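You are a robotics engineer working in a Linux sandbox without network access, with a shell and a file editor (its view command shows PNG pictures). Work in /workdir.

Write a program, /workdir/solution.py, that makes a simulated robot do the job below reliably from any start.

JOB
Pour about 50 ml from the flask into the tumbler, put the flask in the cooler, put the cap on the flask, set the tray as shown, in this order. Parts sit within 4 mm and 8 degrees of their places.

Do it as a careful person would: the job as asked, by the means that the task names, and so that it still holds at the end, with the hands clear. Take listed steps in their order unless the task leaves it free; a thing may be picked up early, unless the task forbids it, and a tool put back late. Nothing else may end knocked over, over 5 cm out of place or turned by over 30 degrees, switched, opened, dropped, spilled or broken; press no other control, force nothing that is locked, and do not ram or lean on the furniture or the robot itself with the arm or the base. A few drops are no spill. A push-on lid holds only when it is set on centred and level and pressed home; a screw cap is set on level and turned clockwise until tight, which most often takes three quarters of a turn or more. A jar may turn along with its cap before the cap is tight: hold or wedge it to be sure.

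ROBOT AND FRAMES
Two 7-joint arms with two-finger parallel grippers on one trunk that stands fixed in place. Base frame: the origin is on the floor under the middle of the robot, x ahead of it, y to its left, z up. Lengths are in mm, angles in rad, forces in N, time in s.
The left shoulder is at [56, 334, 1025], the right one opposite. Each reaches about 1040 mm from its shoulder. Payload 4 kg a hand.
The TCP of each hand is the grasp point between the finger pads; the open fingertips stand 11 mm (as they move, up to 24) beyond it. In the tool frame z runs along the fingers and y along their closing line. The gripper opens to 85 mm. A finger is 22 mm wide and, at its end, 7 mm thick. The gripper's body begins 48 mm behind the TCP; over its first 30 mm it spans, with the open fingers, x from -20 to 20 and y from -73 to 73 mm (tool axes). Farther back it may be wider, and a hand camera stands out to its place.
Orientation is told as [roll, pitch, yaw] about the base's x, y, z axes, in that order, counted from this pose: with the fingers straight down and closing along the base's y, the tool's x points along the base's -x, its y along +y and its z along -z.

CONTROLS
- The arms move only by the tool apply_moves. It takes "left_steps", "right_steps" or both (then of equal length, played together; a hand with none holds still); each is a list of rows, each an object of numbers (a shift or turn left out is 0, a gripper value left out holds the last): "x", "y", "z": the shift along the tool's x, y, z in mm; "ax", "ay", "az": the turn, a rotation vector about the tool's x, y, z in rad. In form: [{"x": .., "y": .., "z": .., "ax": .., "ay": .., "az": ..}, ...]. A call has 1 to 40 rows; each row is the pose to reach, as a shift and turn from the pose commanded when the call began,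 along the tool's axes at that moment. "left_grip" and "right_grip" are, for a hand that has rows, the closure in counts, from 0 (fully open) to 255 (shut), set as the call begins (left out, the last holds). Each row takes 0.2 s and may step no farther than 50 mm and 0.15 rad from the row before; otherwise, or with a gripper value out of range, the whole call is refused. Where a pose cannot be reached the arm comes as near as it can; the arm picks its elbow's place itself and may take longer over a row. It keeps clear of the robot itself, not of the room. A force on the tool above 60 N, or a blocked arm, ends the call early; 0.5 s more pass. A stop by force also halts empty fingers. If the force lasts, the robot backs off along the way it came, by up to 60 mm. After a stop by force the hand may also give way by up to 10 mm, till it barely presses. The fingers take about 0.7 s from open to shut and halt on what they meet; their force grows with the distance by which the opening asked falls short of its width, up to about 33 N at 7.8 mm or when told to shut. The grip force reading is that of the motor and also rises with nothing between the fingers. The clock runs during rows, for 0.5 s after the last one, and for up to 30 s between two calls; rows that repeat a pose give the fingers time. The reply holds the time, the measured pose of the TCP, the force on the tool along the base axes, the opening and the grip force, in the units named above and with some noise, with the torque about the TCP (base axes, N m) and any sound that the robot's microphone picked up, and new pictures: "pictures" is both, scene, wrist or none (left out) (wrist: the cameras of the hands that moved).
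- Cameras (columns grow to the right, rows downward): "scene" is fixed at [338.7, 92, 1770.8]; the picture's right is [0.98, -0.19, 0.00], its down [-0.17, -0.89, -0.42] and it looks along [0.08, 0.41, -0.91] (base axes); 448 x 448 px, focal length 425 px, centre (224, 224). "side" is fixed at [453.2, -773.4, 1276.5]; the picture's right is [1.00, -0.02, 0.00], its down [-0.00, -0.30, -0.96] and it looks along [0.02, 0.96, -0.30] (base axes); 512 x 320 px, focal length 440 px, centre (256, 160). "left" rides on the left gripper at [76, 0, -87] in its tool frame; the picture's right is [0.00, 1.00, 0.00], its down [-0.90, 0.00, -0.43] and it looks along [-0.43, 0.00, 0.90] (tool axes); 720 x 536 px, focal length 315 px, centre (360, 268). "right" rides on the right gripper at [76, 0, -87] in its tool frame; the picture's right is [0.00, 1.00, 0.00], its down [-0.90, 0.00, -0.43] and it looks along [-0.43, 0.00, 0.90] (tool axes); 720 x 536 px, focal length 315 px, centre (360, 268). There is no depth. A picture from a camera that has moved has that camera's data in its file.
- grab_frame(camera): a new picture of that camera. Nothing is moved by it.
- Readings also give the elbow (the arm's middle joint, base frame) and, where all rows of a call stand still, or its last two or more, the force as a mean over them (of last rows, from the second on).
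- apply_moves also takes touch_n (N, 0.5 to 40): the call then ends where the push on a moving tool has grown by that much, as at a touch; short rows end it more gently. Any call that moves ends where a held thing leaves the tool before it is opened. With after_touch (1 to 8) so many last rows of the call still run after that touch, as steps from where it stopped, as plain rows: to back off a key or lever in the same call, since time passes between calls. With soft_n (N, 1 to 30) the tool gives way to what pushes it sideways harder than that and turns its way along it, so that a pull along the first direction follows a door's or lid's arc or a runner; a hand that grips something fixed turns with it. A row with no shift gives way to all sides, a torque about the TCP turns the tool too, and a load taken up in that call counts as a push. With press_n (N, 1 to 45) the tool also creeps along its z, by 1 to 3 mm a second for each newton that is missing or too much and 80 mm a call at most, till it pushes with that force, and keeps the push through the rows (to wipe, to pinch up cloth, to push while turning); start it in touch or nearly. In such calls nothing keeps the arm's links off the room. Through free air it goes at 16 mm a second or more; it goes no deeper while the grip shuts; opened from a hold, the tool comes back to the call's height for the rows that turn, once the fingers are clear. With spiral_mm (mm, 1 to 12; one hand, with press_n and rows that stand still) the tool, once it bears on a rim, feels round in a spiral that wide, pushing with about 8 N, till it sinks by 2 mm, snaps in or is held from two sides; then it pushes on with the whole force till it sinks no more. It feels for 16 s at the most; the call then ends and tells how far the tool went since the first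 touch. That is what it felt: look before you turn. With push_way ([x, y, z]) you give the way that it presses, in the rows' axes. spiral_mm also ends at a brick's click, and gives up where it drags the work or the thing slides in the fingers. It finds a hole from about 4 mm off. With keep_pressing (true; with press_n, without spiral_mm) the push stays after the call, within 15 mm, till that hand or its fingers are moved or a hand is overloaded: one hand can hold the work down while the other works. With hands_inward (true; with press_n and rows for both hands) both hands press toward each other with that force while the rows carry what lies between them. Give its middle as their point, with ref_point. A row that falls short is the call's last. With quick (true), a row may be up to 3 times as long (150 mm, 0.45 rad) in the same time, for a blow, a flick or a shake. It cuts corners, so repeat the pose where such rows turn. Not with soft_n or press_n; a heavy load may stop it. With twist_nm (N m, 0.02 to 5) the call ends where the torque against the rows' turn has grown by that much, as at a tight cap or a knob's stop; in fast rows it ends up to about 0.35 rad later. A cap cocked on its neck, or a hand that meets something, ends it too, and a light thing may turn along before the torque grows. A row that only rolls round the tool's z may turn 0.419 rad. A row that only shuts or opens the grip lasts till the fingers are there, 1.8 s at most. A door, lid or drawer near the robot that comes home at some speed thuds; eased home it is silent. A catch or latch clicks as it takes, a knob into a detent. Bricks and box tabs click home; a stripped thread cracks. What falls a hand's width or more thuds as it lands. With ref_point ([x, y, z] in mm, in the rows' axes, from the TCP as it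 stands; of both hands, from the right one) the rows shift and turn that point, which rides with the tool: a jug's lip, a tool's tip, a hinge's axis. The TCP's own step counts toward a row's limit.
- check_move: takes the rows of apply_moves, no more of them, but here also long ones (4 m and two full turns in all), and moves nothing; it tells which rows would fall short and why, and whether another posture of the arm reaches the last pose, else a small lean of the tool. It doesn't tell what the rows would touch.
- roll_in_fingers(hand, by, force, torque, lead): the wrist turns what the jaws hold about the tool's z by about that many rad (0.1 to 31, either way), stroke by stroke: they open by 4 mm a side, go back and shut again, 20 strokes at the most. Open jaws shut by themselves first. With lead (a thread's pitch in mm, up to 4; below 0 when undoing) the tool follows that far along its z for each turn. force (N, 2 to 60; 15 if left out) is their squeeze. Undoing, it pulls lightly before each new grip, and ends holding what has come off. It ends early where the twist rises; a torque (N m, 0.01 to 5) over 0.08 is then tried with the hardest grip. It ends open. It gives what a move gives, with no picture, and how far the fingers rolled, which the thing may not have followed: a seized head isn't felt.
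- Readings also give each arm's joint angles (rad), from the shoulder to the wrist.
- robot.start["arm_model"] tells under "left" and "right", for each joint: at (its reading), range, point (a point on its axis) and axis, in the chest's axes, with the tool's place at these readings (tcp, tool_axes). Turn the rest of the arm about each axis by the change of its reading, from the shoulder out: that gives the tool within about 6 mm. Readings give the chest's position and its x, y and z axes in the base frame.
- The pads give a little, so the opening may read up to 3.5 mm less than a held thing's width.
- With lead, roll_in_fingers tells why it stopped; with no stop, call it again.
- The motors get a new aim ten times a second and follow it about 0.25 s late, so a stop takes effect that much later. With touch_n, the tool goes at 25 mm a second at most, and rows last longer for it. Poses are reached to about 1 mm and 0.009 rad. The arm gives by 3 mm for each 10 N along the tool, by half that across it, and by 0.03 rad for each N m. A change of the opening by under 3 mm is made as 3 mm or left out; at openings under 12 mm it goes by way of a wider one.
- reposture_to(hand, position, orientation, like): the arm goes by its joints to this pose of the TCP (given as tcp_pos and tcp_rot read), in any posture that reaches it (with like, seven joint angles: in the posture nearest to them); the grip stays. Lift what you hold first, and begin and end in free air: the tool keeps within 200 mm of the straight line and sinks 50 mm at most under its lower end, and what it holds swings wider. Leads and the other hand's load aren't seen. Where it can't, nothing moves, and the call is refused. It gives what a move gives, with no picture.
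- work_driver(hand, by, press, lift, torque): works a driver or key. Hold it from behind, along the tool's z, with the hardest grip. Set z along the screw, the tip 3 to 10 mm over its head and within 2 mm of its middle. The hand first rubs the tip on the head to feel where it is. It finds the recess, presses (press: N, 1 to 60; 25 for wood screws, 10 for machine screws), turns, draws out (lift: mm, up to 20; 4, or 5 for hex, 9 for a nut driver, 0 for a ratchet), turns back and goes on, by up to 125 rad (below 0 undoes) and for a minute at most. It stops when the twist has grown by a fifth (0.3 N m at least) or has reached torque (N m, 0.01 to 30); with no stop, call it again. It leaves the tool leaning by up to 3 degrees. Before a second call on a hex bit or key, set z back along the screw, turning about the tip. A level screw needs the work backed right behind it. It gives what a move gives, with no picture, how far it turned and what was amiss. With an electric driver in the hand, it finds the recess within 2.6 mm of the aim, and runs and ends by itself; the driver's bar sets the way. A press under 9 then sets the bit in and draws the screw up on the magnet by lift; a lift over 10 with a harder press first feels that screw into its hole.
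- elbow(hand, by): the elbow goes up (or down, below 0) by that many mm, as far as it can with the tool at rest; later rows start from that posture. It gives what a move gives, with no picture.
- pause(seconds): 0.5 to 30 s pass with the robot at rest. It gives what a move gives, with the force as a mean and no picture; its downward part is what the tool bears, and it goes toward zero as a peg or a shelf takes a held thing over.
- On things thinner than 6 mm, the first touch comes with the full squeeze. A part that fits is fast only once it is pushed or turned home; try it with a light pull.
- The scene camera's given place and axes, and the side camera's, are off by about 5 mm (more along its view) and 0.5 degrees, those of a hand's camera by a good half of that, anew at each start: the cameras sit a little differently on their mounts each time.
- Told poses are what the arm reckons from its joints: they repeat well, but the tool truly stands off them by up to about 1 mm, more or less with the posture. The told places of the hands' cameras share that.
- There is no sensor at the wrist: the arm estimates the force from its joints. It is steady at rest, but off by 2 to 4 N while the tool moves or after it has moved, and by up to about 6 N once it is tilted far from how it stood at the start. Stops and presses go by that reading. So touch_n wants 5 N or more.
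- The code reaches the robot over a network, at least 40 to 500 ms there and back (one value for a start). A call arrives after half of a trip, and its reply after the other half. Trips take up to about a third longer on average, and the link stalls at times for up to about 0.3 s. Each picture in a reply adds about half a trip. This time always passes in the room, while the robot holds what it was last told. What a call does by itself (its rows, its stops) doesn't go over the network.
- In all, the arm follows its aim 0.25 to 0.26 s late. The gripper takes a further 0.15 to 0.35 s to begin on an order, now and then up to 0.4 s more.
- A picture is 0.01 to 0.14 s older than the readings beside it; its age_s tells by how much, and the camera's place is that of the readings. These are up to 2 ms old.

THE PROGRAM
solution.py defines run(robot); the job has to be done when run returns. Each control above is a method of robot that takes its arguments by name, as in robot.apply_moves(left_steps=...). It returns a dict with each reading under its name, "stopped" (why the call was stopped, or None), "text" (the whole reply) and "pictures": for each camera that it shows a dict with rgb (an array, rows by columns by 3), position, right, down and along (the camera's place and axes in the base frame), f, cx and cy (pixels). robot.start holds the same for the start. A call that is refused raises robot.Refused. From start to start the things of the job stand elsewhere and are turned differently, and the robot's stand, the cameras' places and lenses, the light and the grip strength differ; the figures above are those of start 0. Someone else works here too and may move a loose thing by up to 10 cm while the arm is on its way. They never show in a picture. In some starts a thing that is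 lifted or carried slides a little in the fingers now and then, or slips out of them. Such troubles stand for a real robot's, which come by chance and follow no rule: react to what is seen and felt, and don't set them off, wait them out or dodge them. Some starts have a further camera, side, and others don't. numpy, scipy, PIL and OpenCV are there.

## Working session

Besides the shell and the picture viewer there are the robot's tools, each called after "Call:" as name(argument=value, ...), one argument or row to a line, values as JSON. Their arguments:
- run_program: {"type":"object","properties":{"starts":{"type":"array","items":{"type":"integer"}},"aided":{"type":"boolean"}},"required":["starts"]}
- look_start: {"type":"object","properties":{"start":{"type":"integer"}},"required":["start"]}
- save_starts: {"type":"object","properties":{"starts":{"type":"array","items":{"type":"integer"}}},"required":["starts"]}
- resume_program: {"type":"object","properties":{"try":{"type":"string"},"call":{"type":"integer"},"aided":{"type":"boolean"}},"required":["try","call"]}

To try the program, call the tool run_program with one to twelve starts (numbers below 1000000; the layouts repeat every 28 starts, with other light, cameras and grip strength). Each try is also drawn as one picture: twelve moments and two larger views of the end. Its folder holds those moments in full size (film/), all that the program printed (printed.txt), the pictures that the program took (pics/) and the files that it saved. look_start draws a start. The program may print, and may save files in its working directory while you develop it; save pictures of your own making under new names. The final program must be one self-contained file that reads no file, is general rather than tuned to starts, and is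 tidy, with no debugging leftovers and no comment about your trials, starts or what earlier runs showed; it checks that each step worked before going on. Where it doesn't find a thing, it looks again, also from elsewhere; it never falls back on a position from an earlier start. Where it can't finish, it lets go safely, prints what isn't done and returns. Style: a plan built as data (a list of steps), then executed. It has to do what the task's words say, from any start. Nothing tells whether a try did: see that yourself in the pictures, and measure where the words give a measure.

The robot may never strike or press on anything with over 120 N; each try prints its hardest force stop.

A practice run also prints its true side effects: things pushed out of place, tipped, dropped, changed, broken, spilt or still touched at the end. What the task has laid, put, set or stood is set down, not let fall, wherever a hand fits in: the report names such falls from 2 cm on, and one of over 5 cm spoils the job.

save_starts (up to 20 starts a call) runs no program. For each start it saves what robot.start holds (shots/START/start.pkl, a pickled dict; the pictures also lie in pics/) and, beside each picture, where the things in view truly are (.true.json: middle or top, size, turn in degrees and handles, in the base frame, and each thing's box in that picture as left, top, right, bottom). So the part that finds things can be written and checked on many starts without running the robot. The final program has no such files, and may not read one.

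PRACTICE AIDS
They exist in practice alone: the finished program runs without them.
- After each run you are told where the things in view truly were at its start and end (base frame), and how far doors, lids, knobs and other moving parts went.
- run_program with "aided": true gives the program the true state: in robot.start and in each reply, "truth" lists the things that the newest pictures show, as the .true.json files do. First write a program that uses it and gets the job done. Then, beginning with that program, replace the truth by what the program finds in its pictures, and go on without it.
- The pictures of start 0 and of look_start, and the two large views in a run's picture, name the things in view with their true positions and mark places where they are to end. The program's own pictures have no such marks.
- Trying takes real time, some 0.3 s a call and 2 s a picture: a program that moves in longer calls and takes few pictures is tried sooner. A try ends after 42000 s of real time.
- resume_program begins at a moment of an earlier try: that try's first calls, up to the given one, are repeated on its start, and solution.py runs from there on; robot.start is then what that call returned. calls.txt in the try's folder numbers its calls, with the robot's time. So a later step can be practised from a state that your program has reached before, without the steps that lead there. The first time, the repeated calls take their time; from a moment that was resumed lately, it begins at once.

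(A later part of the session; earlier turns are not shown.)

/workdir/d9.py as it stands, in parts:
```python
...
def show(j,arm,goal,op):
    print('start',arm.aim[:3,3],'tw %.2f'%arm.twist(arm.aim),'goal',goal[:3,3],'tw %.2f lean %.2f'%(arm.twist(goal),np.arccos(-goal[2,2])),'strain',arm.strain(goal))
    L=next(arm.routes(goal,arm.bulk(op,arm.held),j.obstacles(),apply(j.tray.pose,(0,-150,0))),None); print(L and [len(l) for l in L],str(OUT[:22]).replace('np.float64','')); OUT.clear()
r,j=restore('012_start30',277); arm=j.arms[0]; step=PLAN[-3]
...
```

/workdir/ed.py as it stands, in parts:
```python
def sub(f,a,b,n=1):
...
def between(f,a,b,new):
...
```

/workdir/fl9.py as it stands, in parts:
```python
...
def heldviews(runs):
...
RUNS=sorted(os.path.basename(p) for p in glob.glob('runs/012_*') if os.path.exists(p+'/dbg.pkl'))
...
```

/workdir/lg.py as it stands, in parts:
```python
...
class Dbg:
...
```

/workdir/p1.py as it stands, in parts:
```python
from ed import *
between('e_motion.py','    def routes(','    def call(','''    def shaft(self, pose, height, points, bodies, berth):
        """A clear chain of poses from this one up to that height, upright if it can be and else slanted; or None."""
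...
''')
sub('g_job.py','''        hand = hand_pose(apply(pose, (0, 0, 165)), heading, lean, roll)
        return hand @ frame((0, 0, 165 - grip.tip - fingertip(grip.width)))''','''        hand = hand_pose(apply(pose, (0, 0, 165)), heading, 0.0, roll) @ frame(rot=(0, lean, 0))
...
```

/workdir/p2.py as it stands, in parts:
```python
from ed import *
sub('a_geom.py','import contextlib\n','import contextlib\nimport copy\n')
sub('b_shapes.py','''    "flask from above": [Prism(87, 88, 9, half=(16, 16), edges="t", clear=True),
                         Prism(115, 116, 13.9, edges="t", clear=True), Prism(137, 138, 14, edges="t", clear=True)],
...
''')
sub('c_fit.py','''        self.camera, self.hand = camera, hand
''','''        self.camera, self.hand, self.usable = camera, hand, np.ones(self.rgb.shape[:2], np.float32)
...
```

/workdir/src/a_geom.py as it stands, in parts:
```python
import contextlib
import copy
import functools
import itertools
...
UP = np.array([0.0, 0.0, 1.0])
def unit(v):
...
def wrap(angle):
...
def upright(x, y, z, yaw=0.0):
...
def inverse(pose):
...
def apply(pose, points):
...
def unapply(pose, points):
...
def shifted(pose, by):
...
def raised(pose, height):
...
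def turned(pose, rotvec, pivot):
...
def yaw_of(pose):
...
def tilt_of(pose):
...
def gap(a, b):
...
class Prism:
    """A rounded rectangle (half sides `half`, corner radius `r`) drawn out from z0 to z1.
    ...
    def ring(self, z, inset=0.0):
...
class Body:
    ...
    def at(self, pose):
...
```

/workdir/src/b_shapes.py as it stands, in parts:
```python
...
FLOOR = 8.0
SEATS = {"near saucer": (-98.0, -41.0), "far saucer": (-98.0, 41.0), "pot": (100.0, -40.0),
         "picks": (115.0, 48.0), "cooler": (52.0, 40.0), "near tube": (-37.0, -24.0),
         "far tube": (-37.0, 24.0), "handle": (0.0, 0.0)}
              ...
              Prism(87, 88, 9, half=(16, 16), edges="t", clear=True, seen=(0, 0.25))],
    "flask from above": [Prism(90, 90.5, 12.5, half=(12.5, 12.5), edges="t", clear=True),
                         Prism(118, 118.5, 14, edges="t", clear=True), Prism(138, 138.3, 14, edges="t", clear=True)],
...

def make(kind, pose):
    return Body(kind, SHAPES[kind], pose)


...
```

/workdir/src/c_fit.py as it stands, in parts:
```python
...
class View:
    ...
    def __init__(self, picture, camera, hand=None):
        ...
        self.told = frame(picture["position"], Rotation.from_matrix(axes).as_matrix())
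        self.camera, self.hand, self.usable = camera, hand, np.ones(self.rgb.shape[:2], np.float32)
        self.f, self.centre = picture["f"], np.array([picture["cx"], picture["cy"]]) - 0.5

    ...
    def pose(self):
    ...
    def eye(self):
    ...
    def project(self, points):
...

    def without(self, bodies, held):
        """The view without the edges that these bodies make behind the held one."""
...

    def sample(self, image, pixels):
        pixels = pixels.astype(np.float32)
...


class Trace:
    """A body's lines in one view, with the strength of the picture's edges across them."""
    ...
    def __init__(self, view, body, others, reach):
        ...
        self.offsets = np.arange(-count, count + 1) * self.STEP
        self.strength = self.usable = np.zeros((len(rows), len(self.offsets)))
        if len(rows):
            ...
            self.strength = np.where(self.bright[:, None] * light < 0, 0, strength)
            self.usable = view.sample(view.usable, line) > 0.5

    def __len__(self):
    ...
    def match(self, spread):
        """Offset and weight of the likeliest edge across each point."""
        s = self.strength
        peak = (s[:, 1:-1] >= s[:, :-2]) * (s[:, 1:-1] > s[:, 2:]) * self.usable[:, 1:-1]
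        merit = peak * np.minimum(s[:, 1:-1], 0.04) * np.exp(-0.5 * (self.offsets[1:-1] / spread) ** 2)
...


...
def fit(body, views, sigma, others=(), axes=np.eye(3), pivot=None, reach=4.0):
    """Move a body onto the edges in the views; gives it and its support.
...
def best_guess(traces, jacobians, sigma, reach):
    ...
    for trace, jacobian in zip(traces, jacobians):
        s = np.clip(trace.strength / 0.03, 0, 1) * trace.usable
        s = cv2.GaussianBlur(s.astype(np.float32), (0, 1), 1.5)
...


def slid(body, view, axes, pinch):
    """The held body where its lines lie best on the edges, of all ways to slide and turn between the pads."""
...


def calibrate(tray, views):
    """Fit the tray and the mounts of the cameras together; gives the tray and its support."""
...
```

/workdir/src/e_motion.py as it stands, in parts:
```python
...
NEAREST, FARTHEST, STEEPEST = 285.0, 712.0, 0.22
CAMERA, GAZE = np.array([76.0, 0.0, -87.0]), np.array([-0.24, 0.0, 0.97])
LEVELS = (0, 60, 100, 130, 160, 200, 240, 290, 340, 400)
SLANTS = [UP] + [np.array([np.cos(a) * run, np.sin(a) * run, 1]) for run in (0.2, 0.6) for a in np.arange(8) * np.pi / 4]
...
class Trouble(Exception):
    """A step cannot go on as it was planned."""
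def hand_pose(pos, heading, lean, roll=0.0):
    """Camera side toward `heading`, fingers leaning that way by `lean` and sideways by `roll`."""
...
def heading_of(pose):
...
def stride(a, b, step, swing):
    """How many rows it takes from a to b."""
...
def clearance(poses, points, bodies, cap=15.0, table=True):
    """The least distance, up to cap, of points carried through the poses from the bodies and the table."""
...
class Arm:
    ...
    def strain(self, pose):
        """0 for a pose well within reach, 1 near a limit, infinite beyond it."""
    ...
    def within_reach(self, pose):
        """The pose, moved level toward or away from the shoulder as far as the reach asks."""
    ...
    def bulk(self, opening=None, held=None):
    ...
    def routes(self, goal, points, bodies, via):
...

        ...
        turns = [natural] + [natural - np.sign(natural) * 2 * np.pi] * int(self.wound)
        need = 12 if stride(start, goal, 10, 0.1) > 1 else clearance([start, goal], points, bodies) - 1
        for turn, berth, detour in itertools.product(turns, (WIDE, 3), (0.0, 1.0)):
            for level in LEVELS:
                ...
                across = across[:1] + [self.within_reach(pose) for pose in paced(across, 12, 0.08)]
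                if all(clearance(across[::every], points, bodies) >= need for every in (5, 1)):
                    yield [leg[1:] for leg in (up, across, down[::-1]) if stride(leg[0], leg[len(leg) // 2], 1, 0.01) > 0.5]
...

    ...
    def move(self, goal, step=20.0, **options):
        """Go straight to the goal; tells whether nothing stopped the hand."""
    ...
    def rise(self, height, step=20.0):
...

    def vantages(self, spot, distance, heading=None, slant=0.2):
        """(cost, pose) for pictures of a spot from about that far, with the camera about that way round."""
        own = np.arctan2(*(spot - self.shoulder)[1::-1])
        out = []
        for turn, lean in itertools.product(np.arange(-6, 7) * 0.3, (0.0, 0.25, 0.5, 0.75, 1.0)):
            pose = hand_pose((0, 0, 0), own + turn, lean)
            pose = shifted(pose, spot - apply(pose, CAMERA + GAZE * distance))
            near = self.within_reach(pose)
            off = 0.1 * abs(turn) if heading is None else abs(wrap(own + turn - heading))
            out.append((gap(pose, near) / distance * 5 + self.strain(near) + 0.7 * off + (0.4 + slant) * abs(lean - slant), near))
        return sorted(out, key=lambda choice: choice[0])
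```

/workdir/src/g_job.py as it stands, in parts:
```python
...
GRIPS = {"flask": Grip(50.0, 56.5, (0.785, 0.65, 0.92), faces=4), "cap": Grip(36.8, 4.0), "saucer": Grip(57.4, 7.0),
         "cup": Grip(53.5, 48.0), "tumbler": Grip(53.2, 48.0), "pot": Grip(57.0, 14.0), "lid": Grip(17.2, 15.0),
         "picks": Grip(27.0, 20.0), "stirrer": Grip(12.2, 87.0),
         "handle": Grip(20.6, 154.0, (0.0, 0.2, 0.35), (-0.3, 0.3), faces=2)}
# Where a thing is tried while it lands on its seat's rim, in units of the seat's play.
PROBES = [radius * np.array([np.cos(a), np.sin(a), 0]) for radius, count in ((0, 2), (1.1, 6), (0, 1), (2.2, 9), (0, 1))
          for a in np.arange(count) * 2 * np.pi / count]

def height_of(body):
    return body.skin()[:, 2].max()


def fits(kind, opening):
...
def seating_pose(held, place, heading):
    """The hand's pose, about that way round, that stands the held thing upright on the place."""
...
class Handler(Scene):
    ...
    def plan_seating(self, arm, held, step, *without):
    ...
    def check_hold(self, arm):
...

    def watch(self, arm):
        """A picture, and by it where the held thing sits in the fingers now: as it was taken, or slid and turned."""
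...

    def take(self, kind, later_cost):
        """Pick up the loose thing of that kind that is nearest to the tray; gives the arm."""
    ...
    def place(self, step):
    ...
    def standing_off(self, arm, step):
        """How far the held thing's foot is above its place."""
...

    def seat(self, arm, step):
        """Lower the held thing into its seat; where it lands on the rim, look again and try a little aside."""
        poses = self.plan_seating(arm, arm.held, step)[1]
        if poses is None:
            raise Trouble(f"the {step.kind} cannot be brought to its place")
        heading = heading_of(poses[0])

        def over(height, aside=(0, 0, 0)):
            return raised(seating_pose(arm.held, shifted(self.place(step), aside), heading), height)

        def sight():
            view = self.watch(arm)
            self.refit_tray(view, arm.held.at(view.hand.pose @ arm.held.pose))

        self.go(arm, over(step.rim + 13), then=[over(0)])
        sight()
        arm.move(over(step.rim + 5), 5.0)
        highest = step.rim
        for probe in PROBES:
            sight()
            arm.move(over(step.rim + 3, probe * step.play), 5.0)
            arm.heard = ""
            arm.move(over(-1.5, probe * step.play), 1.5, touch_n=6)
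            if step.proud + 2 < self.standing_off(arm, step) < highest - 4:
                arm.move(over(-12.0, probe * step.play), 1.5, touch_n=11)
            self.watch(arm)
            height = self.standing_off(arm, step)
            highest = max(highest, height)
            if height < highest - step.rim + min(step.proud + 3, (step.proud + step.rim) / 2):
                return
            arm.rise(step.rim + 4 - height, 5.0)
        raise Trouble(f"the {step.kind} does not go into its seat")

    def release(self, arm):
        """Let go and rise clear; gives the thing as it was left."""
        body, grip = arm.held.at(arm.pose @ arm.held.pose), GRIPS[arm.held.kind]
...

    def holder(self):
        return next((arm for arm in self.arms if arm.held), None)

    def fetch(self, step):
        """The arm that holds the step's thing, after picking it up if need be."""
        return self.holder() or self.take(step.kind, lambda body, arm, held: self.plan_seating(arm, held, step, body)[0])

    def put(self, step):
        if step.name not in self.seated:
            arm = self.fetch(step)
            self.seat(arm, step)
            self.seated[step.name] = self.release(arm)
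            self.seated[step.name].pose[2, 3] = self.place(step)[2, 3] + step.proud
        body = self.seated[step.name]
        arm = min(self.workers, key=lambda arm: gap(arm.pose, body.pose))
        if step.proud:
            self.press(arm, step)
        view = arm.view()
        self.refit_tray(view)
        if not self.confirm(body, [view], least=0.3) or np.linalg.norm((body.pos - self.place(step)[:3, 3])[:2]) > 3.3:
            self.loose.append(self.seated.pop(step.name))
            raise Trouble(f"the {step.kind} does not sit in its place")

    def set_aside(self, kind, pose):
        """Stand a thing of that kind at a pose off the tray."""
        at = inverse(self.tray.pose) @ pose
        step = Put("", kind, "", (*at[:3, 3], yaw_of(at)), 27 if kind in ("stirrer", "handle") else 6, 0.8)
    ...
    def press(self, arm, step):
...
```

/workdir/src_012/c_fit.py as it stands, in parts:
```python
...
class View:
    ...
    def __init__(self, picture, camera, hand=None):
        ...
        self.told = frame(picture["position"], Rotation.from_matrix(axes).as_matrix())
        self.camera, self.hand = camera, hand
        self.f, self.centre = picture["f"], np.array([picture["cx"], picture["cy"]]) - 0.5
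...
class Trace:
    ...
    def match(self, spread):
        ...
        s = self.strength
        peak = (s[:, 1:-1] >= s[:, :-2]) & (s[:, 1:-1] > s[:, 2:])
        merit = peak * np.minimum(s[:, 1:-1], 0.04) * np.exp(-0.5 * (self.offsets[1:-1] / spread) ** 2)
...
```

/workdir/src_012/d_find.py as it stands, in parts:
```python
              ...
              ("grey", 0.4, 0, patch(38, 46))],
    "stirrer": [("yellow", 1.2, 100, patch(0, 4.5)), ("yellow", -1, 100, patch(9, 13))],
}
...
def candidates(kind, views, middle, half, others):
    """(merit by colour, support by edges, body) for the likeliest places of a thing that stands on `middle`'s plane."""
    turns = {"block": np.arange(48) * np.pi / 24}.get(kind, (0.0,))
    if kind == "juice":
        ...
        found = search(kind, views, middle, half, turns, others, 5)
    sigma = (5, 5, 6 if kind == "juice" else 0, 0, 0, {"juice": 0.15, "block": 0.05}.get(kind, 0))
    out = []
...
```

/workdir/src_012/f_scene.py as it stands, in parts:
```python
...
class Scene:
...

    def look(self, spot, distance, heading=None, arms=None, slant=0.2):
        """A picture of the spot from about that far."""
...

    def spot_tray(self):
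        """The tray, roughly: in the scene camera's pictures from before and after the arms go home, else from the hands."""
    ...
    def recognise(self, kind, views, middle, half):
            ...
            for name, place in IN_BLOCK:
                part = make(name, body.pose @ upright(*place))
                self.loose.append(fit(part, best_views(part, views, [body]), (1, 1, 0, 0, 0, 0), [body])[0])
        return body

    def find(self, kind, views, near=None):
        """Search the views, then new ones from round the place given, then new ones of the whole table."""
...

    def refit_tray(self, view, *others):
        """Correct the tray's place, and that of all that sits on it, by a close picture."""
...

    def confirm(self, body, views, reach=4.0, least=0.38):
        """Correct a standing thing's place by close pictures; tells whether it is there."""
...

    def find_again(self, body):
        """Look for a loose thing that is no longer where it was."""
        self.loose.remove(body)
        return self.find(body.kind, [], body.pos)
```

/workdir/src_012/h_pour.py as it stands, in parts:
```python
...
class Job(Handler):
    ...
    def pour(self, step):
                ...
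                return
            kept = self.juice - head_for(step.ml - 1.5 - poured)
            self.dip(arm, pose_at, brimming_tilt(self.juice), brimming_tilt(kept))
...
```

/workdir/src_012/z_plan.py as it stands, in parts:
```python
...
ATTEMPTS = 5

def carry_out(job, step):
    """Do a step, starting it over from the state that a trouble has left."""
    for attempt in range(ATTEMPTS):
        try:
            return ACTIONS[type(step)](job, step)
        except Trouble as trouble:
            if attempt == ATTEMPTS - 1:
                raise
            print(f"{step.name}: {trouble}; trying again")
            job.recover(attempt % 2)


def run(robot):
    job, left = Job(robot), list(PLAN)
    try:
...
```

```bash
cd /workdir && cat > p3.py <<'EOF'
from ed import *
between('c_fit.py','def slid(','def calibrate','''def track_flask(flask, view, axes, pinch):
    """The held flask, moved between the pads if its faint rims then lie clearly better on the picture's edges."""
    rims = [apply(flask.pose, rim.ring(rim.z1)) for rim in FLASK_RIMS]
    points = np.vstack(rims)
    tx, ty = np.vstack([unit(np.roll(pixels, 1, 0) - np.roll(pixels, -1, 0)) for pixels in map(view.project, rims)]).T
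    grey = cv2.GaussianBlur(view.smooth.mean(-1), (0, 0), 1.0)
    slopes = [cv2.Sobel(grey, cv2.CV_32F, dx, 1 - dx, scale=1 / 8) for dx in (1, 0)]
    shifts = np.mgrid[-6:6.1:0.4, -0.6:0.7:0.4, -14:4.3:0.7].reshape(3, -1).T
    choices = []
    for tilt in np.arange(-14, 15) * 0.01:
        turn = turned(np.eye(4), axes[:, 1] * tilt, pinch)
        pixels = view.project(apply(turn, points) + (shifts @ axes.T)[:, None])
        dx, dy = (view.sample(slope, pixels) for slope in slopes)
        merit = np.clip((np.abs(dx * ty - dy * tx) - np.abs(dx * tx + dy * ty)) / 0.006, 0, 1).mean(1)
        merit -= 0.006 * np.abs(shifts[:, 0]) + 0.002 * np.abs(shifts[:, 2]) + 0.25 * abs(tilt)
        choices.append((merit.max(), shifted(turn @ flask.pose, axes @ shifts[merit.argmax()])))
        if tilt == 0:
            choices.append((merit[np.abs(shifts).max(1) < 2.2].max() + 0.06, flask.pose))
    return flask.at(max(choices, key=lambda choice: choice[0])[1])


''')
between('b_shapes.py','    "flask from above"','    "juice"','')
sub('b_shapes.py','''

def make(''','''FLASK_RIMS = [Prism(0, 90.5, 12.5, half=(12.5, 12.5)), Prism(0, 118.5, 14), Prism(0, 138.3, 14)]


def make(''')
between('g_job.py','    def watch(','    def take(','''    def watch(self, arm, over_tray=False):
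        """A picture, and by it where the held thing sits in the fingers now: as it was taken, or slid and turned."""
        self.check_hold(arm)
        view = arm.view()
        hand = view.hand.pose
        body = arm.held.at(hand @ arm.taken)
        if over_tray:
            self.refit_tray(view, body)
        pinch = apply(body.pose, (0, 0, min(GRIPS[body.kind].tip + 15, (GRIPS[body.kind].tip + height_of(body)) / 2)))
        across = unit(np.cross(hand[:3, 1], body.pose[:3, 2]))
        axes = np.c_[across, np.cross(body.pose[:3, 2], across), body.pose[:3, 2]]
        if body.kind == "flask":
            arm.taken = arm.held.pose = inverse(hand) @ track_flask(body, view, axes, pinch).pose
            return view
        plain = view.without(self.things(), body)
        steady, slid = (fit(body, [plain], sigma, (), axes, pinch, reach) for sigma, reach in (
            ((0.6, 0.4, 0.3, 0.006, 0.012, 0.006), 2.0), ((1.5, 0.5, 4, 0.012, 0.08, 0.012), 9.0)))
        if slid[1] > max(0.35, steady[1] + 0.08):
            arm.taken = arm.held.pose = inverse(hand) @ slid[0].pose
        elif steady[1] > 0.3:
            arm.held.pose = inverse(hand) @ steady[0].pose
        return view

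''')
EOF
python3 p3.py; cat > fl13.py <<'EOF'
from fl9 import *
import sys,collections
rng=np.random.default_rng(0)
def geo(b,hand):
    pinch = apply(b.pose, (0, 0, min(GRIPS[b.kind].tip + 15, (GRIPS[b.kind].tip + height_of(b)) / 2)))
    across = unit(np.cross(hand[:3, 1], b.pose[:3, 2])); return np.c_[across, np.cross(b.pose[:3, 2], across), b.pose[:3, 2]],pinch
def track(b,v):
    axes,pinch=geo(b,v.hand.pose)
    st,sl=(fit(b,[v],s,(),axes,pinch,r) for s,r in(((0.6, 0.4, 0.3, 0.006, 0.012, 0.006), 2.0), ((1.5, 0.5, 4, 0.012, 0.08, 0.012), 9.0)))
    return (sl[0],1,sl[1]) if sl[1]>max(.35,st[1]+.08) else (st[0] if st[1]>.3 else b,0,st[1])
if __name__=='__main__':
  R=collections.defaultdict(list); t0=time.time()
  for r,i,c,v,t in heldviews(RUNS):
    b=v.held; axes,pinch=geo(b,v.hand.pose)
    if b.kind=='flask':
        if t and t['tilt']<12:
            s=track_flask(b,v,axes,pinch)
            if s.pose is not b.pose or abs((apply(b.pose,(0,0,69))-t['centre'])[2])>3: print(r,i,c,((apply(s.pose,(0,0,69))-t['centre'])@axes).round(1),'%.1f'%(np.degrees(tilt_of(s.pose))-t['tilt']),'was %.1f'%(np.degrees(tilt_of(b.pose))-t['tilt']))
        continue
    if c>3: continue
    w=v.without(v.things,b); o=[]
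    z=rng.uniform(2,min(10,height_of(b)-GRIPS[b.kind].tip-3)); P=shifted(turned(b.pose,axes[:,1]*rng.uniform(-.06,.06),pinch),axes@(rng.uniform(-1.5,1.5),0,z))
    for u in(v,w):
        f,sl,s=track(b,u); d=(f.pos-b.pos)@axes
        g,sl2,s2=track(b.at(P),u); d2=(g.pos-f.pos)@axes
        o+=[sl,np.hypot(*d[:2]),s,np.hypot(*d2[:2]),abs(d2[2])]
    R[b.kind].append(o)
  np.set_printoptions(precision=2)
  for k,a in R.items():
    a=np.array(a); print(k,len(a),*[f"| false {a[:,j].sum():.0f} foot {np.percentile(a[:,j+1],[50,95,100])} s {a[:,j+2].min():.2f} pert xy>1 {(a[:,j+3]>1).sum()} z>2 {(a[:,j+4]>2).sum()}" for j in(0,5)])
  print(time.time()-t0)
EOF
python3 fl13.py
```

```text
012_start28 15 5 [0.6 0.  0.5] 1.0 was 0.3
012_start30 17 1 [-0.  -0.9 -0.2] -0.8 was 3.2
012_start30 18 2 [ 0.3 -0.8 -0.1] -0.2 was 3.3
012_start30 19 3 [ 0.4 -0.8  0.8] 0.4 was 3.3
012_start30 22 6 [ 1.  -0.1  0.4] 0.2 was -2.7
012_start31 15 2 [-0.5 -0.6  1.5] -0.8 was 4.3
012_start31 16 3 [-0.6 -0.4  0.3] 0.0 was 4.6
012_start31 17 4 [-0.9  0.3  1.4] 1.2 was -3.9
012_start31 18 5 [-0.6 -0.3  0.9] -0.2 was -4.8
012_start31 19 6 [-2.  -0.7  0.8] 1.2 was -3.8
012_start31 20 7 [-1.  -0.2  0.8] -0.4 was -4.8
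012_start31 22 9 [-1.3 -0.3  1. ] 0.4 was -4.6
012_start31 31 18 [-1.   0.  -0.6] -0.5 was -1.7
012_start31 40 27 [-0.9 -0.1  2.9] 0.2 was 0.2
012_start31 49 36 [-1.6  0.   2.6] 1.0 was 0.1
012_start31 58 45 [-1.2  0.1  2.4] 1.3 was 0.1
012_start31 67 54 [-0.7 -0.7  2.1] -0.7 was -0.7
012_start31 76 63 [-1.5 -0.3  2.4] 1.2 was 0.1
012_start31 85 72 [-1.   0.   2.6] 0.8 was 0.2
012_start31 94 81 [-1.9 -0.1  2.3] 0.1 was -1.0
012_start31 103 90 [-1.9 -0.2  1.3] -1.3 was -4.7
012_start31 112 99 [-2.7  0.3  0. ] -1.2 was -8.6
cap 28 | false 4 foot [0.46 0.76 0.91] s 0.61 pert xy>1 6 z>2 3 | false 4 foot [0.46 0.76 0.92] s 0.61 pert xy>1 6 z>2 3
saucer 56 | false 3 foot [0.39 1.04 1.27] s 0.54 pert xy>1 4 z>2 1 | false 3 foot [0.39 1.04 1.27] s 0.54 pert xy>1 4 z>2 1
cup 24 | false 7 foot [0.54 2.1  5.7 ] s 0.53 pert xy>1 14 z>2 5 | false 9 foot [0.54 2.1  3.3 ] s 0.54 pert xy>1 10 z>2 2
tumbler 36 | false 4 foot [0.42 1.35 3.05] s 0.58 pert xy>1 24 z>2 5 | false 4 foot [0.44 0.96 3.05] s 0.53 pert xy>1 24 z>2 5
pot 24 | false 0 foot [0.53 1.34 1.48] s 0.60 pert xy>1 3 z>2 1 | false 0 foot [0.53 1.34 1.48] s 0.60 pert xy>1 3 z>2 1
lid 24 | false 3 foot [0.36 0.61 1.01] s 0.49 pert xy>1 5 z>2 8 | false 3 foot [0.36 0.6  1.01] s 0.49 pert xy>1 3 z>2 6
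picks 28 | false 6 foot [0.52 1.71 1.88] s 0.41 pert xy>1 14 z>2 23 | false 7 foot [0.52 1.88 3.1 ] s 0.41 pert xy>1 11 z>2 21
stirrer 48 | false 9 foot [0.57 2.27 3.06] s 0.49 pert xy>1 24 z>2 31 | false 10 foot [0.6  3.23 6.17] s 0.41 pert xy>1 29 z>2 35
handle 16 | false 0 foot [1.07 1.93 2.01] s 0.57 pert xy>1 2 z>2 12 | false 0 foot [1.04 1.7  2.02] s 0.46 pert xy>1 2 z>2 11
94.33529853820801
```

```bash
cd /workdir && cat > fl14.py <<'EOF'
from fl13 import *
np.set_printoptions(precision=1)
K=sys.argv[1]
for r in RUNS:
    D=Dbg(r); V=D.views; i=0
    while i<len(V):
        if not(V[i]['held'] and V[i]['held'][0]==K): i+=1; continue
        j=i
        while j+1<len(V) and V[j+1]['held']: j+=1
        v=D.view(j); tray=v.things[0]; foot=v.held.pos
        seat=min((apply(tray.pose,(*s,FLOOR)) for s in SEATS.values()),key=lambda s:np.linalg.norm((s-foot)[:2]))
        true=unapply(V[j]['hand'],seat); taken=V[i]['held'][1]; R=upright(0,0,0,heading_of(V[j]['hand']))[:3,:3].T@V[j]['hand'][:3,:3]
        err=lambda b,H:(R@(unapply(H,b.pos)-true))[:2]
        o=f"{r[9:]} {i} n{j-i} l{np.arccos(-V[j]['hand'][2,2]):.1f} taken {(R@(taken[:3,3]-true))[:2]}"
        for k in range(i,min(j,i+3)):
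            v=D.view(k); H=v.hand.pose; b=v.held.at(H@taken); axes,pinch=geo(b,H); o+=' |'
            tr=[f for f in D.fits if f['views']==[k] and f['kind']=='tray']
            if tr: ch=tr[0]['after']@inverse(v.things[0].pose); v.things[0].pose=tr[0]['after']
            for u in(v,v.without(v.things,b)):
                f,sl,s=track(b,u); o+=f" {err(f,H)}{'*' if sl else ''}"
        print(o.replace('[ ','[')); i=j+1
EOF
python3 fl14.py stirrer; python3 fl14.py picks
```

```text
28 77 n3 l0.0 taken [-0.1 -0. ] | [0.1 0.4] [0.1 0.4] | [0.2 -0.7] [0.1 -0.6] | [0.  -0.3] [-0.1 -0.2]
28 84 n3 l0.0 taken [-0.2  0.8] | [-0.1  1. ] [-0.1  1. ] | [0.3 0.2] [0.2 0.3] | [-0.1  0.2] [-0.2  0.2]
30 82 n3 l0.3 taken [251.5 -47.6] | [251.8 -47.4] [251.8 -47.4] | [251.7 -47.4] [251.7 -47.4] | [252.1 -47.3] [252.1 -47.3]
31 202 n3 l0.3 taken [1.1 0.3] | [1.  -0.6] [1.  -0.6] | [1.6 -0.5] [1.7 0.3] | [1.3 0.3] [1.2 0.3]
31 209 n5 l0.2 taken [2.1 2.8] | [0.3 1.3]* [0.2 1.5]* | [3.9 1.6]* [-0.7  1.4]* | [2.2 2.3] [2.1 2.3]
31 218 n3 l0.0 taken [-0.6 -1.3] | [-0.5 -0.6] [-0.5 -0.6] | [-0.2 -0.5] [-0.6 -0.6] | [0.3 -0.3]* [-0.7 -1.8]
35 92 n3 l0.4 taken [2.  0.4] | [2.1 -0.1] [2.1 -0.1] | [1.3 -0.6]* [0.8 0.2] | [3.4 0.7]* [3.4 0.6]*
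35 99 n3 l0.3 taken [0.  0.5] | [0.2 0.5] [0.2 0.5] | [-0.7  0.7] [-0.7  0.4] | [-0.6  0.4] [-0.6  0.4]
42 78 n3 l0.3 taken [0.7 0.8] | [0.7 0.9] [0.7 0.9] | [0.6 0.8] [0.6 1.6] | [0.8 0.8] [0.7 0.9]
42 85 n3 l0.5 taken [-0.1 -0.8] | [-1.1 -1.2] [-1.1 -1.2] | [0.5 -1. ] [0.5 -1. ] | [-0.6 -0.7] [-0.5 -0.7]
48 85 n3 l0.7 taken [0.4 0.4] | [2.5 0.6]* [2.5 0.6]* | [0.5 0.3] [0.5 0.3] | [0.5 0.3] [0.5 0.3]
48 92 n37 l0.5 taken [0.7 -0.9] | [0.5 -0.3] [0.5 -0.3] | [3.7 -0.3]* [0.6 -0.6] | [0.6 -0.6] [-2.6 -0.6]*
28 68 n5 l0.2 taken [1.4 0.7] | [0.9 0.9] [0.9 0.9] | [0.7 0.1]* [0.7 0.1]* | [3.2 0.3]* [3.2 0.3]*
30 75 n3 l0.4 taken [0.4 -0.5] | [0.1 -1. ] [0.1 -1. ] | [0.4 0. ]* [0.4 0. ]* | [0.3 -0.1] [0.3 -0.1]
31 195 n3 l0.4 taken [0.  -0.3] | [-0.3 -0.2] [-0.3 -0.2] | [0.1 -0.3] [0.1 -0.3] | [-0.  -0.1] [-0.  -0.1]
35 71 n9 l0.1 taken [-0.9 -0.6] | [-1.3 -0.2] [-1.3 -0.2] | [0.2 -0.4] [0.2 -0.4] | [0.9 -0.2]* [0.9 -0.2]*
35 85 n3 l0.5 taken [0.  -0.4] | [0.4 -0. ] [0.4 -0. ] | [-0.4 -0. ] [-0.3 -0. ] | [0.3 0.1] [0.3 0.1]
42 71 n3 l0.2 taken [0.1 -0.7] | [0.2 -0.5] [0.2 -0.5] | [0.4 -0.6] [0.4 -0.6] | [0.5 -0.6] [0.5 -0.6]
48 78 n3 l0.3 taken [0.1 -0. ] | [-0.  -0.3] [-0.  -0.3] | [0.1 -0.3] [0.1 -0.3] | [0.  -0.2] [0.  -0.2]
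```

```bash
cd /workdir && cat > fl15.py <<'EOF'
from fl13 import *
def agree(b,v,before,tol=.8):
    e=copy.copy(v); e.smooth=before
    T=[Trace(u,b,(),3) for u in(v,e)]; (a,wa),(o,wb)=(t.match(1.5) for t in T)
    near=unapply(b.pose,T[0].points)[:,2]>GRIPS[b.kind].tip
    wb=wb*near*(np.abs(o)<1.5); return (wb*(wa>0)*(np.abs(a-o)<tol)).sum()/(wb.sum()+1e-6)
R=collections.defaultdict(list); Q=collections.defaultdict(list)
for r,i,c,v,t in heldviews(RUNS):
    b=v.held
    if c==0: ref=v.smooth; continue
    if c>3: continue
    R[b.kind].append((round(agree(b,v,ref),2),r[9:],i))
    # a slide of 2 mm, by warping as the top ring would move
    top=apply(b.pose,(0,0,height_of(b)-(10 if b.kind=='handle' else 0))); p0,p1=v.project(np.array([top,top-2*b.pose[:3,2]])); s=unapply(v.pose,top)[2]/unapply(v.pose,top-2*b.pose[:3,2])[2]
    A=np.c_[np.eye(2)*s,p1-s*p0]; Q[b.kind].append(agree(b,v,cv2.warpAffine(ref,A,(720,536))))
for k in R: print(k,str(sorted(R[k])[:5]).replace('np.float64',''),'med %.2f'%np.median([x[0] for x in R[k]]),'slid 2mm',np.percentile(Q[k],[50,90,100]).round(2).tolist())
EOF
python3 fl15.py
```

```text
flask [(np.float32(0.15), '31', 15), (np.float32(0.23), '30', 18), (np.float32(0.25), '30', 17), (np.float32(0.25), '30', 19), (np.float32(0.3), '28', 12)] med 0.62 slid 2mm [0.26, 0.43, 0.58]
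cap [(np.float32(0.06), '31', 144), (np.float32(0.07), '31', 143), (np.float32(0.13), '31', 145), (np.float32(0.42), '48', 32), (np.float32(0.47), '48', 31)] med 0.57 slid 2mm [0.2, 0.53, 0.63]
saucer [(np.float32(0.49), '42', 31), (np.float32(0.54), '28', 29), (np.float32(0.55), '42', 38), (np.float32(0.56), '42', 37), (np.float32(0.57), '42', 32)] med 0.81 slid 2mm [0.31, 0.42, 0.67]
cup [(np.float32(0.35), '28', 42), (np.float32(0.64), '31', 170), (np.float32(0.66), '28', 43), (np.float32(0.67), '31', 169), (np.float32(0.71), '28', 41)] med 0.81 slid 2mm [0.48, 0.84, 0.97]
tumbler [(np.float32(0.17), '30', 57), (np.float32(0.26), '30', 56), (np.float32(0.27), '30', 55), (np.float32(0.59), '31', 175), (np.float32(0.61), '31', 176)] med 0.86 slid 2mm [0.29, 0.48, 0.6]
pot [(np.float32(0.71), '35', 59), (np.float32(0.73), '35', 58), (np.float32(0.73), '42', 59), (np.float32(0.77), '35', 60), (np.float32(0.81), '28', 56)] med 0.82 slid 2mm [0.41, 0.57, 0.65]
lid [(np.float32(0.14), '48', 72), (np.float32(0.32), '28', 63), (np.float32(0.32), '48', 74), (np.float32(0.36), '28', 64), (np.float32(0.37), '48', 73)] med 0.52 slid 2mm [0.35, 0.5, 0.57]
picks [(np.float32(0.3), '35', 73), (np.float32(0.33), '35', 74), (np.float32(0.4), '30', 76), (np.float32(0.4), '35', 72), (np.float32(0.52), '31', 197)] med 0.70 slid 2mm [0.53, 0.71, 1.0]
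stirrer [(np.float32(0.08), '35', 93), (np.float32(0.18), '31', 205), (np.float32(0.25), '31', 204), (np.float32(0.32), '31', 203), (np.float32(0.5), '35', 102)] med 0.78 slid 2mm [0.35, 0.75, 1.0]
handle [(np.float32(0.34), '42', 95), (np.float32(0.4), '42', 93), (np.float32(0.41), '48', 136), (np.float32(0.42), '42', 94), (np.float32(0.63), '28', 92)] med 0.64 slid 2mm [0.28, 0.38, 0.43]
```

```bash
cd /workdir && cat > p4.py <<'EOF'
from ed import *
# masks out again
sub('a_geom.py','import copy\n','')
sub('c_fit.py','self.camera, self.hand, self.usable = camera, hand, np.ones(self.rgb.shape[:2], np.float32)','self.camera, self.hand = camera, hand')
between('c_fit.py','    def without(','    def sample(','')
sub('c_fit.py','''            self.usable = view.sample(view.usable, line) > 0.5
''','')
sub('c_fit.py','self.strength = self.usable = ','self.strength = ')
sub('c_fit.py','(s[:, 1:-1] >= s[:, :-2]) * (s[:, 1:-1] > s[:, 2:]) * self.usable[:, 1:-1]','(s[:, 1:-1] >= s[:, :-2]) & (s[:, 1:-1] > s[:, 2:])')
sub('c_fit.py',' * trace.usable','')
# finding the handle
sub('d_find.py','''    "stirrer": [(''','''    "handle": [("brown", 1.2, 170, patch(-9, 0, (6, 38))), ("brown", -1, 170, patch(10, 16, (6, 38)))],
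    "stirrer": [(''')
sub('d_find.py','''    turns = {"block": np.arange(48) * np.pi / 24}.get(kind, (0.0,))''','''    turns = np.arange({"block": 48, "handle": 24}.get(kind, 1)) * np.pi / 24''')
sub('d_find.py','{"juice": 0.15, "block": 0.05}','{"juice": 0.15, "block": 0.05, "handle": 0.05}')
# carrying room, looking while holding
sub('e_motion.py','''        need = 12 if stride(start, goal, 10, 0.1) > 1 else clearance([start, goal], points, bodies) - 1
''','''        need = (20 if self.held else 12) if stride(start, goal, 10, 0.1) > 1 else clearance([start, goal], points, bodies) - 1
''')
sub('e_motion.py','clearance(across[::every], points, bodies) >= need','clearance(across[::every], points, bodies, need + 1) >= need')
sub('e_motion.py','''CAMERA, GAZE = np.array([76.0, 0.0, -87.0]), np.array([-0.24, 0.0, 0.97])
''','''CAMERA = np.array([76.0, 0.0, -87.0])
GAZE, GAZE_ASIDE = np.array([-0.24, 0.0, 0.97]), np.array([-0.15, 0.45, 0.88])
''')
between('e_motion.py','    def vantages(','','''    def vantages(self, spot, distance, heading=None, slant=0.2):
        """(cost, pose) for pictures of a spot from about that far, with the camera about that way round.

        A held thing stays upright, and the camera looks past it.
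        """
        own = np.arctan2(*(spot - self.shoulder)[1::-1])
        stances = [(hand_pose((0, 0, 0), 0.0, lean), GAZE) for lean in (0.0, 0.25, 0.5, 0.75, 1.0)]
        if self.held:
            stances = [(inverse(self.held.pose), GAZE_ASIDE * (1, side, 1)) for side in (1, -1)]
        out = []
        for turn, (stance, gaze) in itertools.product(np.arange(-6, 7) * 0.3, stances):
            pose = upright(0, 0, 0, own + turn - heading_of(stance)) @ stance
            pose = shifted(pose, spot - apply(pose, CAMERA + gaze * distance))
            near = self.within_reach(pose)
            off = 0.1 * abs(turn) if heading is None else abs(wrap(own + turn - heading))
            awry = (0.4 + slant) * abs(np.pi - tilt_of(pose) - slant)
            out.append((gap(pose, near) / distance * 5 + self.strain(near) + 0.7 * off + awry, near))
        return out
''')
between('f_scene.py','    def look(','    def spot_tray','''    def holder(self):
        return next((arm for arm in self.arms if arm.held), None)

    def look(self, spot, distance, heading=None, arms=None, slant=0.2):
        """A picture of the spot from about that far."""
        arms = [self.holder()] if self.holder() else arms or self.workers
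        choices = [(cost + gap(arm.pose, pose) / 1500, arm, pose)
                   for arm in arms for cost, pose in arm.vantages(spot, distance, heading, slant)]
        for _, arm, pose in sorted(choices, key=lambda choice: choice[0]):
            if clearance([pose], arm.bulk(85, arm.held), self.obstacles()) >= 14:
                self.go(arm, pose, None if arm.held else 85.0)
                return arm.view()
        raise Trouble("there is no free place to look from")

''')
sub('f_scene.py','''                part = make(name, body.pose @ upright(*place))
                self.loose.append(fit(part, best_views(part, views, [body]), (1, 1, 0, 0, 0, 0), [body])[0])
''','''                part = make(name, body.pose @ upright(*place))
                part, backing = fit(part, best_views(part, views, [body]), (1, 1, 0, 0, 0, 0), [body])
                if backing > 0.3:
                    self.loose.append(part)
''')
between('f_scene.py','    def refit_tray','    def confirm','''    def move_tray(self, pose):
        change = pose @ inverse(self.tray.pose)
        for body in (self.tray, *self.seated.values()):
            body.pose = change @ body.pose

    def refit_tray(self, view, *others):
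        """Correct the tray's place, and that of all that sits on it, by a close picture; else look for it anew."""
        for reach in (2.5, 9.0):
            tray, backing = fit(self.tray, [view], (0.6 * reach, 0.6 * reach, 0.5, 0, 0, 0.0005 * reach ** 2),
                                self.things(self.tray) + list(others), reach=reach)
            if backing > 0.5:
                return self.move_tray(tray.pose)
        views = [self.look(self.tray.pos, 400, yaw_of(self.tray.pose) + np.pi / 2 + turn) for turn in (0.8, 0, -0.8)]
        rough = search("tray", views, self.tray.pose, (120, 120), np.linspace(-0.6, 0.6, 41))[0][1]
        tray, backing = fit(rough, views, (6, 6, 0, 0, 0, 0.04), reach=12.0)
        if backing > 0.4:
            self.move_tray(tray.pose)
        raise Trouble("the tray was not seen where it had been")

''')
between('f_scene.py','    def find_again','','''    def find_again(self, body):
        """Look for a loose thing that is no longer where it was; what stood in the block is sought with the block."""
        block = self.nearest("block")
        gone = [other for other in self.loose if gap(other.pose, block.pose) < 40]
        gone, sought = (gone, block) if body in gone else ([body], body)
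        self.loose = [other for other in self.loose if other not in gone]
        self.find(sought.kind, [], sought.pos)
''')
sub('g_job.py','''    def holder(self):
        return next((arm for arm in self.arms if arm.held), None)

''','')
between('g_job.py','PROBES = ','\n\n\ndef height_of','''PROBES = [side * radius * np.array([np.cos(a), np.sin(a), 0])
          for radius, count in ((0, 1), (1.1, 3), (0, 1), (2.2, 4), (3.4, 1), (0, 1))
          for a in np.arange(count) * np.pi / count for side in (1, -1)]
# How far a held thing may have slid down unseen.
SLIDE = 15.0''')
between('g_job.py','    def watch(','    def take(','''    def watch(self, arm, over_tray=False):
        """A picture, and by it where the held thing sits in the fingers now: as it was taken, or slid and turned."""
        self.check_hold(arm)
        view = arm.view()
        hand = view.hand.pose
        body = arm.held.at(hand @ arm.held.pose)
        if over_tray:
            self.refit_tray(view, body)
        pinch = apply(body.pose, (0, 0, min(GRIPS[body.kind].tip + 15, (GRIPS[body.kind].tip + height_of(body)) / 2)))
        across = unit(np.cross(hand[:3, 1], body.pose[:3, 2]))
        axes = np.c_[across, np.cross(body.pose[:3, 2], across), body.pose[:3, 2]]
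        if body.kind == "flask":
            body = track_flask(body, view, axes, pinch)
        else:
            steady, backing = fit(body.at(hand @ arm.taken), [view], (0.6, 0.4, 0.3, 0.006, 0.012, 0.006), (), axes, pinch, 2.0)
            slid, rival = fit(body, [view], (1.5, 0.5, 4, 0.012, 0.05, 0.012), (), axes, pinch, 9.0)
            body = slid if rival > max(0.35, backing + 0.12) else steady if backing > 0.3 else body
        arm.held.pose = inverse(hand) @ body.pose
        return view

''')
between('g_job.py','    def seat(','    def release','''    def seat(self, arm, step):
        """Lower the held thing into its seat; where it lands on the rim, look again and try a little aside."""
        poses = self.plan_seating(arm, arm.held, step)[1]
        if poses is None:
            raise Trouble(f"the {step.kind} cannot be brought to its place")
        heading = heading_of(poses[0])

        def over(height, probe=(0, 0, 0)):
            aside = apply(upright(0, 0, 0, heading), probe) * step.play
            return raised(seating_pose(arm.held, shifted(self.place(step), aside), heading), height)

        self.go(arm, over(step.rim + SLIDE + 6), then=[over(0)])
        self.watch(arm, True)
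        arm.move(over(self.standing_off(arm, step)), 5.0)
        if not arm.move(over(step.rim + 4), 3.0, touch_n=6):
            arm.rise(5, 5.0)
        highest = step.rim
        for probe in PROBES:
            self.watch(arm, True)
            arm.move(over(self.standing_off(arm, step), probe), 5.0)
            arm.heard = ""
            arm.move(over(-8.0, probe), 1.5, touch_n=6)
            height = self.standing_off(arm, step)
            if height > step.proud + 2 and not -4 < height - highest < 2:
                arm.move(over(-8.0, probe), 1.5, touch_n=11)
            self.watch(arm)
            height = self.standing_off(arm, step)
            highest = max(highest, height)
            if height < max(highest - step.rim + min(step.proud + 3, (step.proud + step.rim) / 2),
                            step.rim - 10 if step.rim > 25 else 0):
                return
            arm.rise(max(highest - height, min(step.rim, SLIDE)) + 3, 5.0)
        raise Trouble(f"the {step.kind} does not go into its seat")

''')
between('g_job.py','    def put(','    def set_aside','''    def put(self, step):
        if step.name not in self.seated:
            arm = self.fetch(step)
            self.seat(arm, step)
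            body = self.release(arm)
            self.seated[step.name] = body.at(upright(*self.place(step)[:3, 3] + UP * step.proud, yaw_of(body.pose)))
        body = self.seated[step.name]
        arm = min(self.workers, key=lambda arm: gap(arm.pose, body.pose))
        if step.proud:
            self.press(arm, step)
        view = arm.view()
        self.refit_tray(view)
        middle = UP * height_of(body) / 2
        if not self.confirm(body, [view], least=0.3) or \\
                np.linalg.norm(apply(body.pose, middle) - apply(self.place(step), middle)) > 3.5:
            self.loose.append(self.seated.pop(step.name))
            raise Trouble(f"the {step.kind} does not sit in its place")

''')
sub('h_pour.py','(95, 9)','(95, 5)')
sub('h_pour.py','step.ml - 1.5 - poured','step.ml - poured')
between('z_plan.py','def carry_out','def run','''def carry_out(job, step):
    """Do a step, starting it over from the state that a trouble has left."""
    for attempt in range(ATTEMPTS):
        try:
            if attempt:
                job.recover(afresh=attempt % 2 == 0)
            return ACTIONS[type(step)](job, step)
        except Trouble as trouble:
            if attempt == ATTEMPTS - 1:
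                raise
            print(f"{step.name}: {trouble}; trying again")


''')
EOF
python3 p4.py; python3 - <<'EOF'
from fl9 import *
S=[(round(f['s'],2),r,f['views']) for r in RUNS for f in Dbg(r).fits if f['kind']=='tray' and f['by']=='refit_tray']
print(sorted(S)[:14],len(S))
S=[(round(f['s'],2),f['kind'],r) for r in RUNS for f in Dbg(r).fits if f['by']=='recognise']
print(sorted(S)[:6])
EOF
sed -i 's/^Job.watch=.*/Job.watch=lambda s,arm,*a: arm.view()/' fake.py; (python3 fake.py $(seq 0 2 27) > tmp/f0.txt 2>&1 &) ; timeout 560 python3 fake.py $(seq 1 2 27) > tmp/f1.txt 2>&1; sleep 5; cat tmp/f0.txt tmp/f1.txt
```

```text
[(0.0, '012_start30', [10]), (0.0, '012_start30', [11]), (0.0, '012_start30', [83]), (0.0, '012_start30', [84]), (0.0, '012_start31', [95]), (0.0, '012_start31', [96]), (0.0, '012_start31', [98]), (0.0, '012_start31', [100]), (0.0, '012_start31', [102]), (0.0, '012_start31', [104]), (0.0, '012_start31', [106]), (0.0, '012_start31', [108]), (0.0, '012_start31', [110]), (0.0, '012_start31', [112])] 313
[(np.float64(0.67), 'handle', '012_start31'), (np.float64(0.71), 'stirrer', '012_start31'), (np.float64(0.71), 'stirrer', '012_start48'), (np.float64(0.72), 'handle', '012_start35'), (np.float64(0.73), 'handle', '012_start37'), (np.float64(0.73), 'handle', '012_start52')]
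0 30s 1478rows l37:1.1 l37:0.2 l0:0.3 l0:1.1 l0:1.2 l0:0.0 l0:0.0 l0:0.3 l40:0.0 l11:1.2 l0:0.0 l0:0.0 l17:0.0 
2 36s 1484rows l45:1.2 l45:0.5 l0:0.3 l0:1.2 l0:1.3 l0:0.0 l0:0.0 l0:0.3 l11:0.0 l11:1.2 l29:0.2 l20:0.4 l17:0.3 
4 37s 1431rows r45:1.0 r45:0.5 r29:0.3 l11:0.9 l0:1.1 l29:0.1 r11:0.0 r0:0.2 r29:0.0 r20:0.7 l20:0.0 l0:0.9 l21:0.3 
6 31s 1453rows r45:1.0 r45:0.2 r20:0.3 l11:1.1 l20:0.9 l40:0.1 r11:0.0 r11:0.1 r20:0.0 r11:0.8 l20:0.0 l20:0.0 l21:0.3 
8 38s 1408rows r45:1.4 r45:0.6 r0:0.3 r0:1.1 r11:1.3 r0:0.0 r0:0.0 r0:0.2 r0:0.0 r11:0.8 r20:0.1 r29:0.1 r17:0.0 
10 40s 1407rows r53:0.8 r53:0.1 r0:0.6 l11:1.0 l0:1.1 l20:0.0 r0:0.1 r0:0.2 r11:0.0 r11:0.8 l20:0.0 l0:0.3 l21:0.5 
12 38s 1553rows r53:1.2 r53:0.1 r11:0.6 l11:1.0 l20:1.1 l20:0.0 r11:0.0 r0:0.2 r0:0.0 r11:0.8 l20:0.0 l0:0.6 l21:0.8 
14 37s 1429rows r45:0.9 r45:0.2 r0:0.3 r0:1.1 l0:1.1 r0:0.0 r0:0.0 r20:0.1 r0:0.0 r11:0.8 r29:0.1 r20:0.0 r21:0.0 
16 27s 1404rows l37:1.1 l37:0.1 l11:0.3 l0:1.1 l0:1.3 l0:0.0 l0:0.0 l0:0.3 l0:0.0 l11:1.3 l0:0.0 l0:0.0 l17:0.0 
18 34s 1442rows r53:1.0 r53:0.1 r11:0.6 r20:1.0 l0:1.1 l40:0.1 r11:0.0 r11:0.1 r11:0.0 r29:0.5 r40:0.1 r40:0.1 l26:0.6 
20 42s 1522rows r53:0.8 r53:0.0 r11:0.7 l11:1.0 l0:1.1 l20:0.0 r0:0.0 r0:0.2 r20:0.0 r11:0.8 r40:0.1 r29:0.1 l21:0.2 
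22 38s 1584rows r45:1.1 r45:0.3 r0:0.3 l0:1.1 l11:0.9 l40:0.1 r0:0.0 r0:0.2 r20:0.0 r11:0.8 l0:0.6 l0:0.1 l17:0.3 
24 37s 1516rows r37:1.2 r37:0.6 r0:0.3 r0:1.1 r0:1.1 r29:0.1 r0:0.0 r0:0.2 r0:0.0 r20:0.7 r29:0.1 r29:0.1 r17:0.0 
26 34s 1465rows r45:0.9 r45:0.1 r11:0.6 l11:1.0 l20:1.0 l11:0.0 r11:0.0 r0:0.2 r0:0.0 r29:0.4 r40:0.1 l0:0.4 l21:0.6 
1 31s 1418rows r37:1.5 r37:0.5 r0:0.3 r0:1.1 r0:1.1 r29:0.1 r0:0.0 r0:0.3 r0:0.0 r20:0.6 r29:0.1 r29:0.1 r17:0.0 
3 35s 1419rows r53:0.8 r53:0.1 r11:0.3 l11:0.9 l0:1.1 l40:0.1 r0:0.0 r0:0.2 r20:0.0 r11:0.8 l20:0.0 l0:0.9 l21:0.3 
5 34s 1404rows r45:0.9 r45:0.2 r0:0.3 r0:1.1 r0:1.1 l0:0.1 r0:0.0 r0:0.2 r0:0.0 r20:0.6 l0:0.7 l0:0.0 l17:0.3 
7 42s 1470rows r53:0.9 r53:0.1 r20:0.8 l11:1.0 l0:1.1 l20:0.0 r11:0.0 r11:0.1 r0:0.0 r11:0.8 l20:0.0 l20:0.0 l21:0.0 
9 33s 1384rows r37:1.4 r37:0.2 r0:0.3 r0:1.1 r0:1.1 r52:0.1 r0:0.0 r0:0.2 r0:0.0 r11:0.8 r20:0.1 r20:0.1 r17:0.0 
11 32s 1425rows r45:1.5 r45:0.6 r0:0.3 r0:1.1 r0:1.1 r11:0.0 r0:0.0 r11:0.4 r0:0.0 r11:0.8 r29:0.1 r29:0.1 r17:0.0 
13 38s 1437rows r53:0.7 r53:0.1 r11:0.3 l11:1.0 l20:1.0 l11:0.0 r11:0.0 r0:0.2 r0:0.0 r11:0.8 r40:0.1 l0:0.3 l21:0.5 
15 35s 1444rows r45:1.1 r45:0.2 r11:0.3 l20:0.9 l0:1.1 l20:0.0 r11:0.0 r11:0.1 r0:0.0 r20:0.6 l20:0.0 l20:0.0 l26:0.4 
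17 37s 1428rows r45:1.1 r45:0.1 r0:0.3 l11:1.0 l0:1.1 l20:0.0 r0:0.0 r11:0.1 r0:0.0 r20:0.5 r29:0.1 l0:0.6 l21:0.8 
19 30s 1431rows r37:1.1 r37:0.5 r0:0.3 r0:1.1 r11:1.3 r0:0.0 r0:0.0 r11:0.4 r0:0.0 r11:0.8 r29:0.1 r29:0.1 r17:0.0 
21 37s 1447rows r53:1.0 r53:0.1 r0:0.3 l11:1.0 l0:1.1 l20:0.0 r0:0.0 r0:0.2 r11:0.0 r20:0.6 l20:0.0 r29:0.1 l21:0.2 
23 42s 1506rows r45:1.2 r45:0.3 r0:0.3 l11:0.9 l0:1.1 l40:0.1 r0:0.0 r20:0.1 r0:0.0 r11:0.8 r29:0.1 l20:0.0 l21:0.4 
25 38s 1439rows r45:0.9 r45:0.2 r0:0.3 l11:1.0 l0:1.1 l20:0.0 r0:0.0 r0:0.2 r0:0.0 r20:0.6 r29:0.1 l0:0.5 l21:0.7 
27 35s 1444rows r45:0.9 r45:0.2 r11:0.4 l11:1.0 l0:1.1 l20:0.0 r0:0.0 r0:0.2 r0:0.0 r20:0.6 r29:0.1 l0:0.7 l21:0.1 
```

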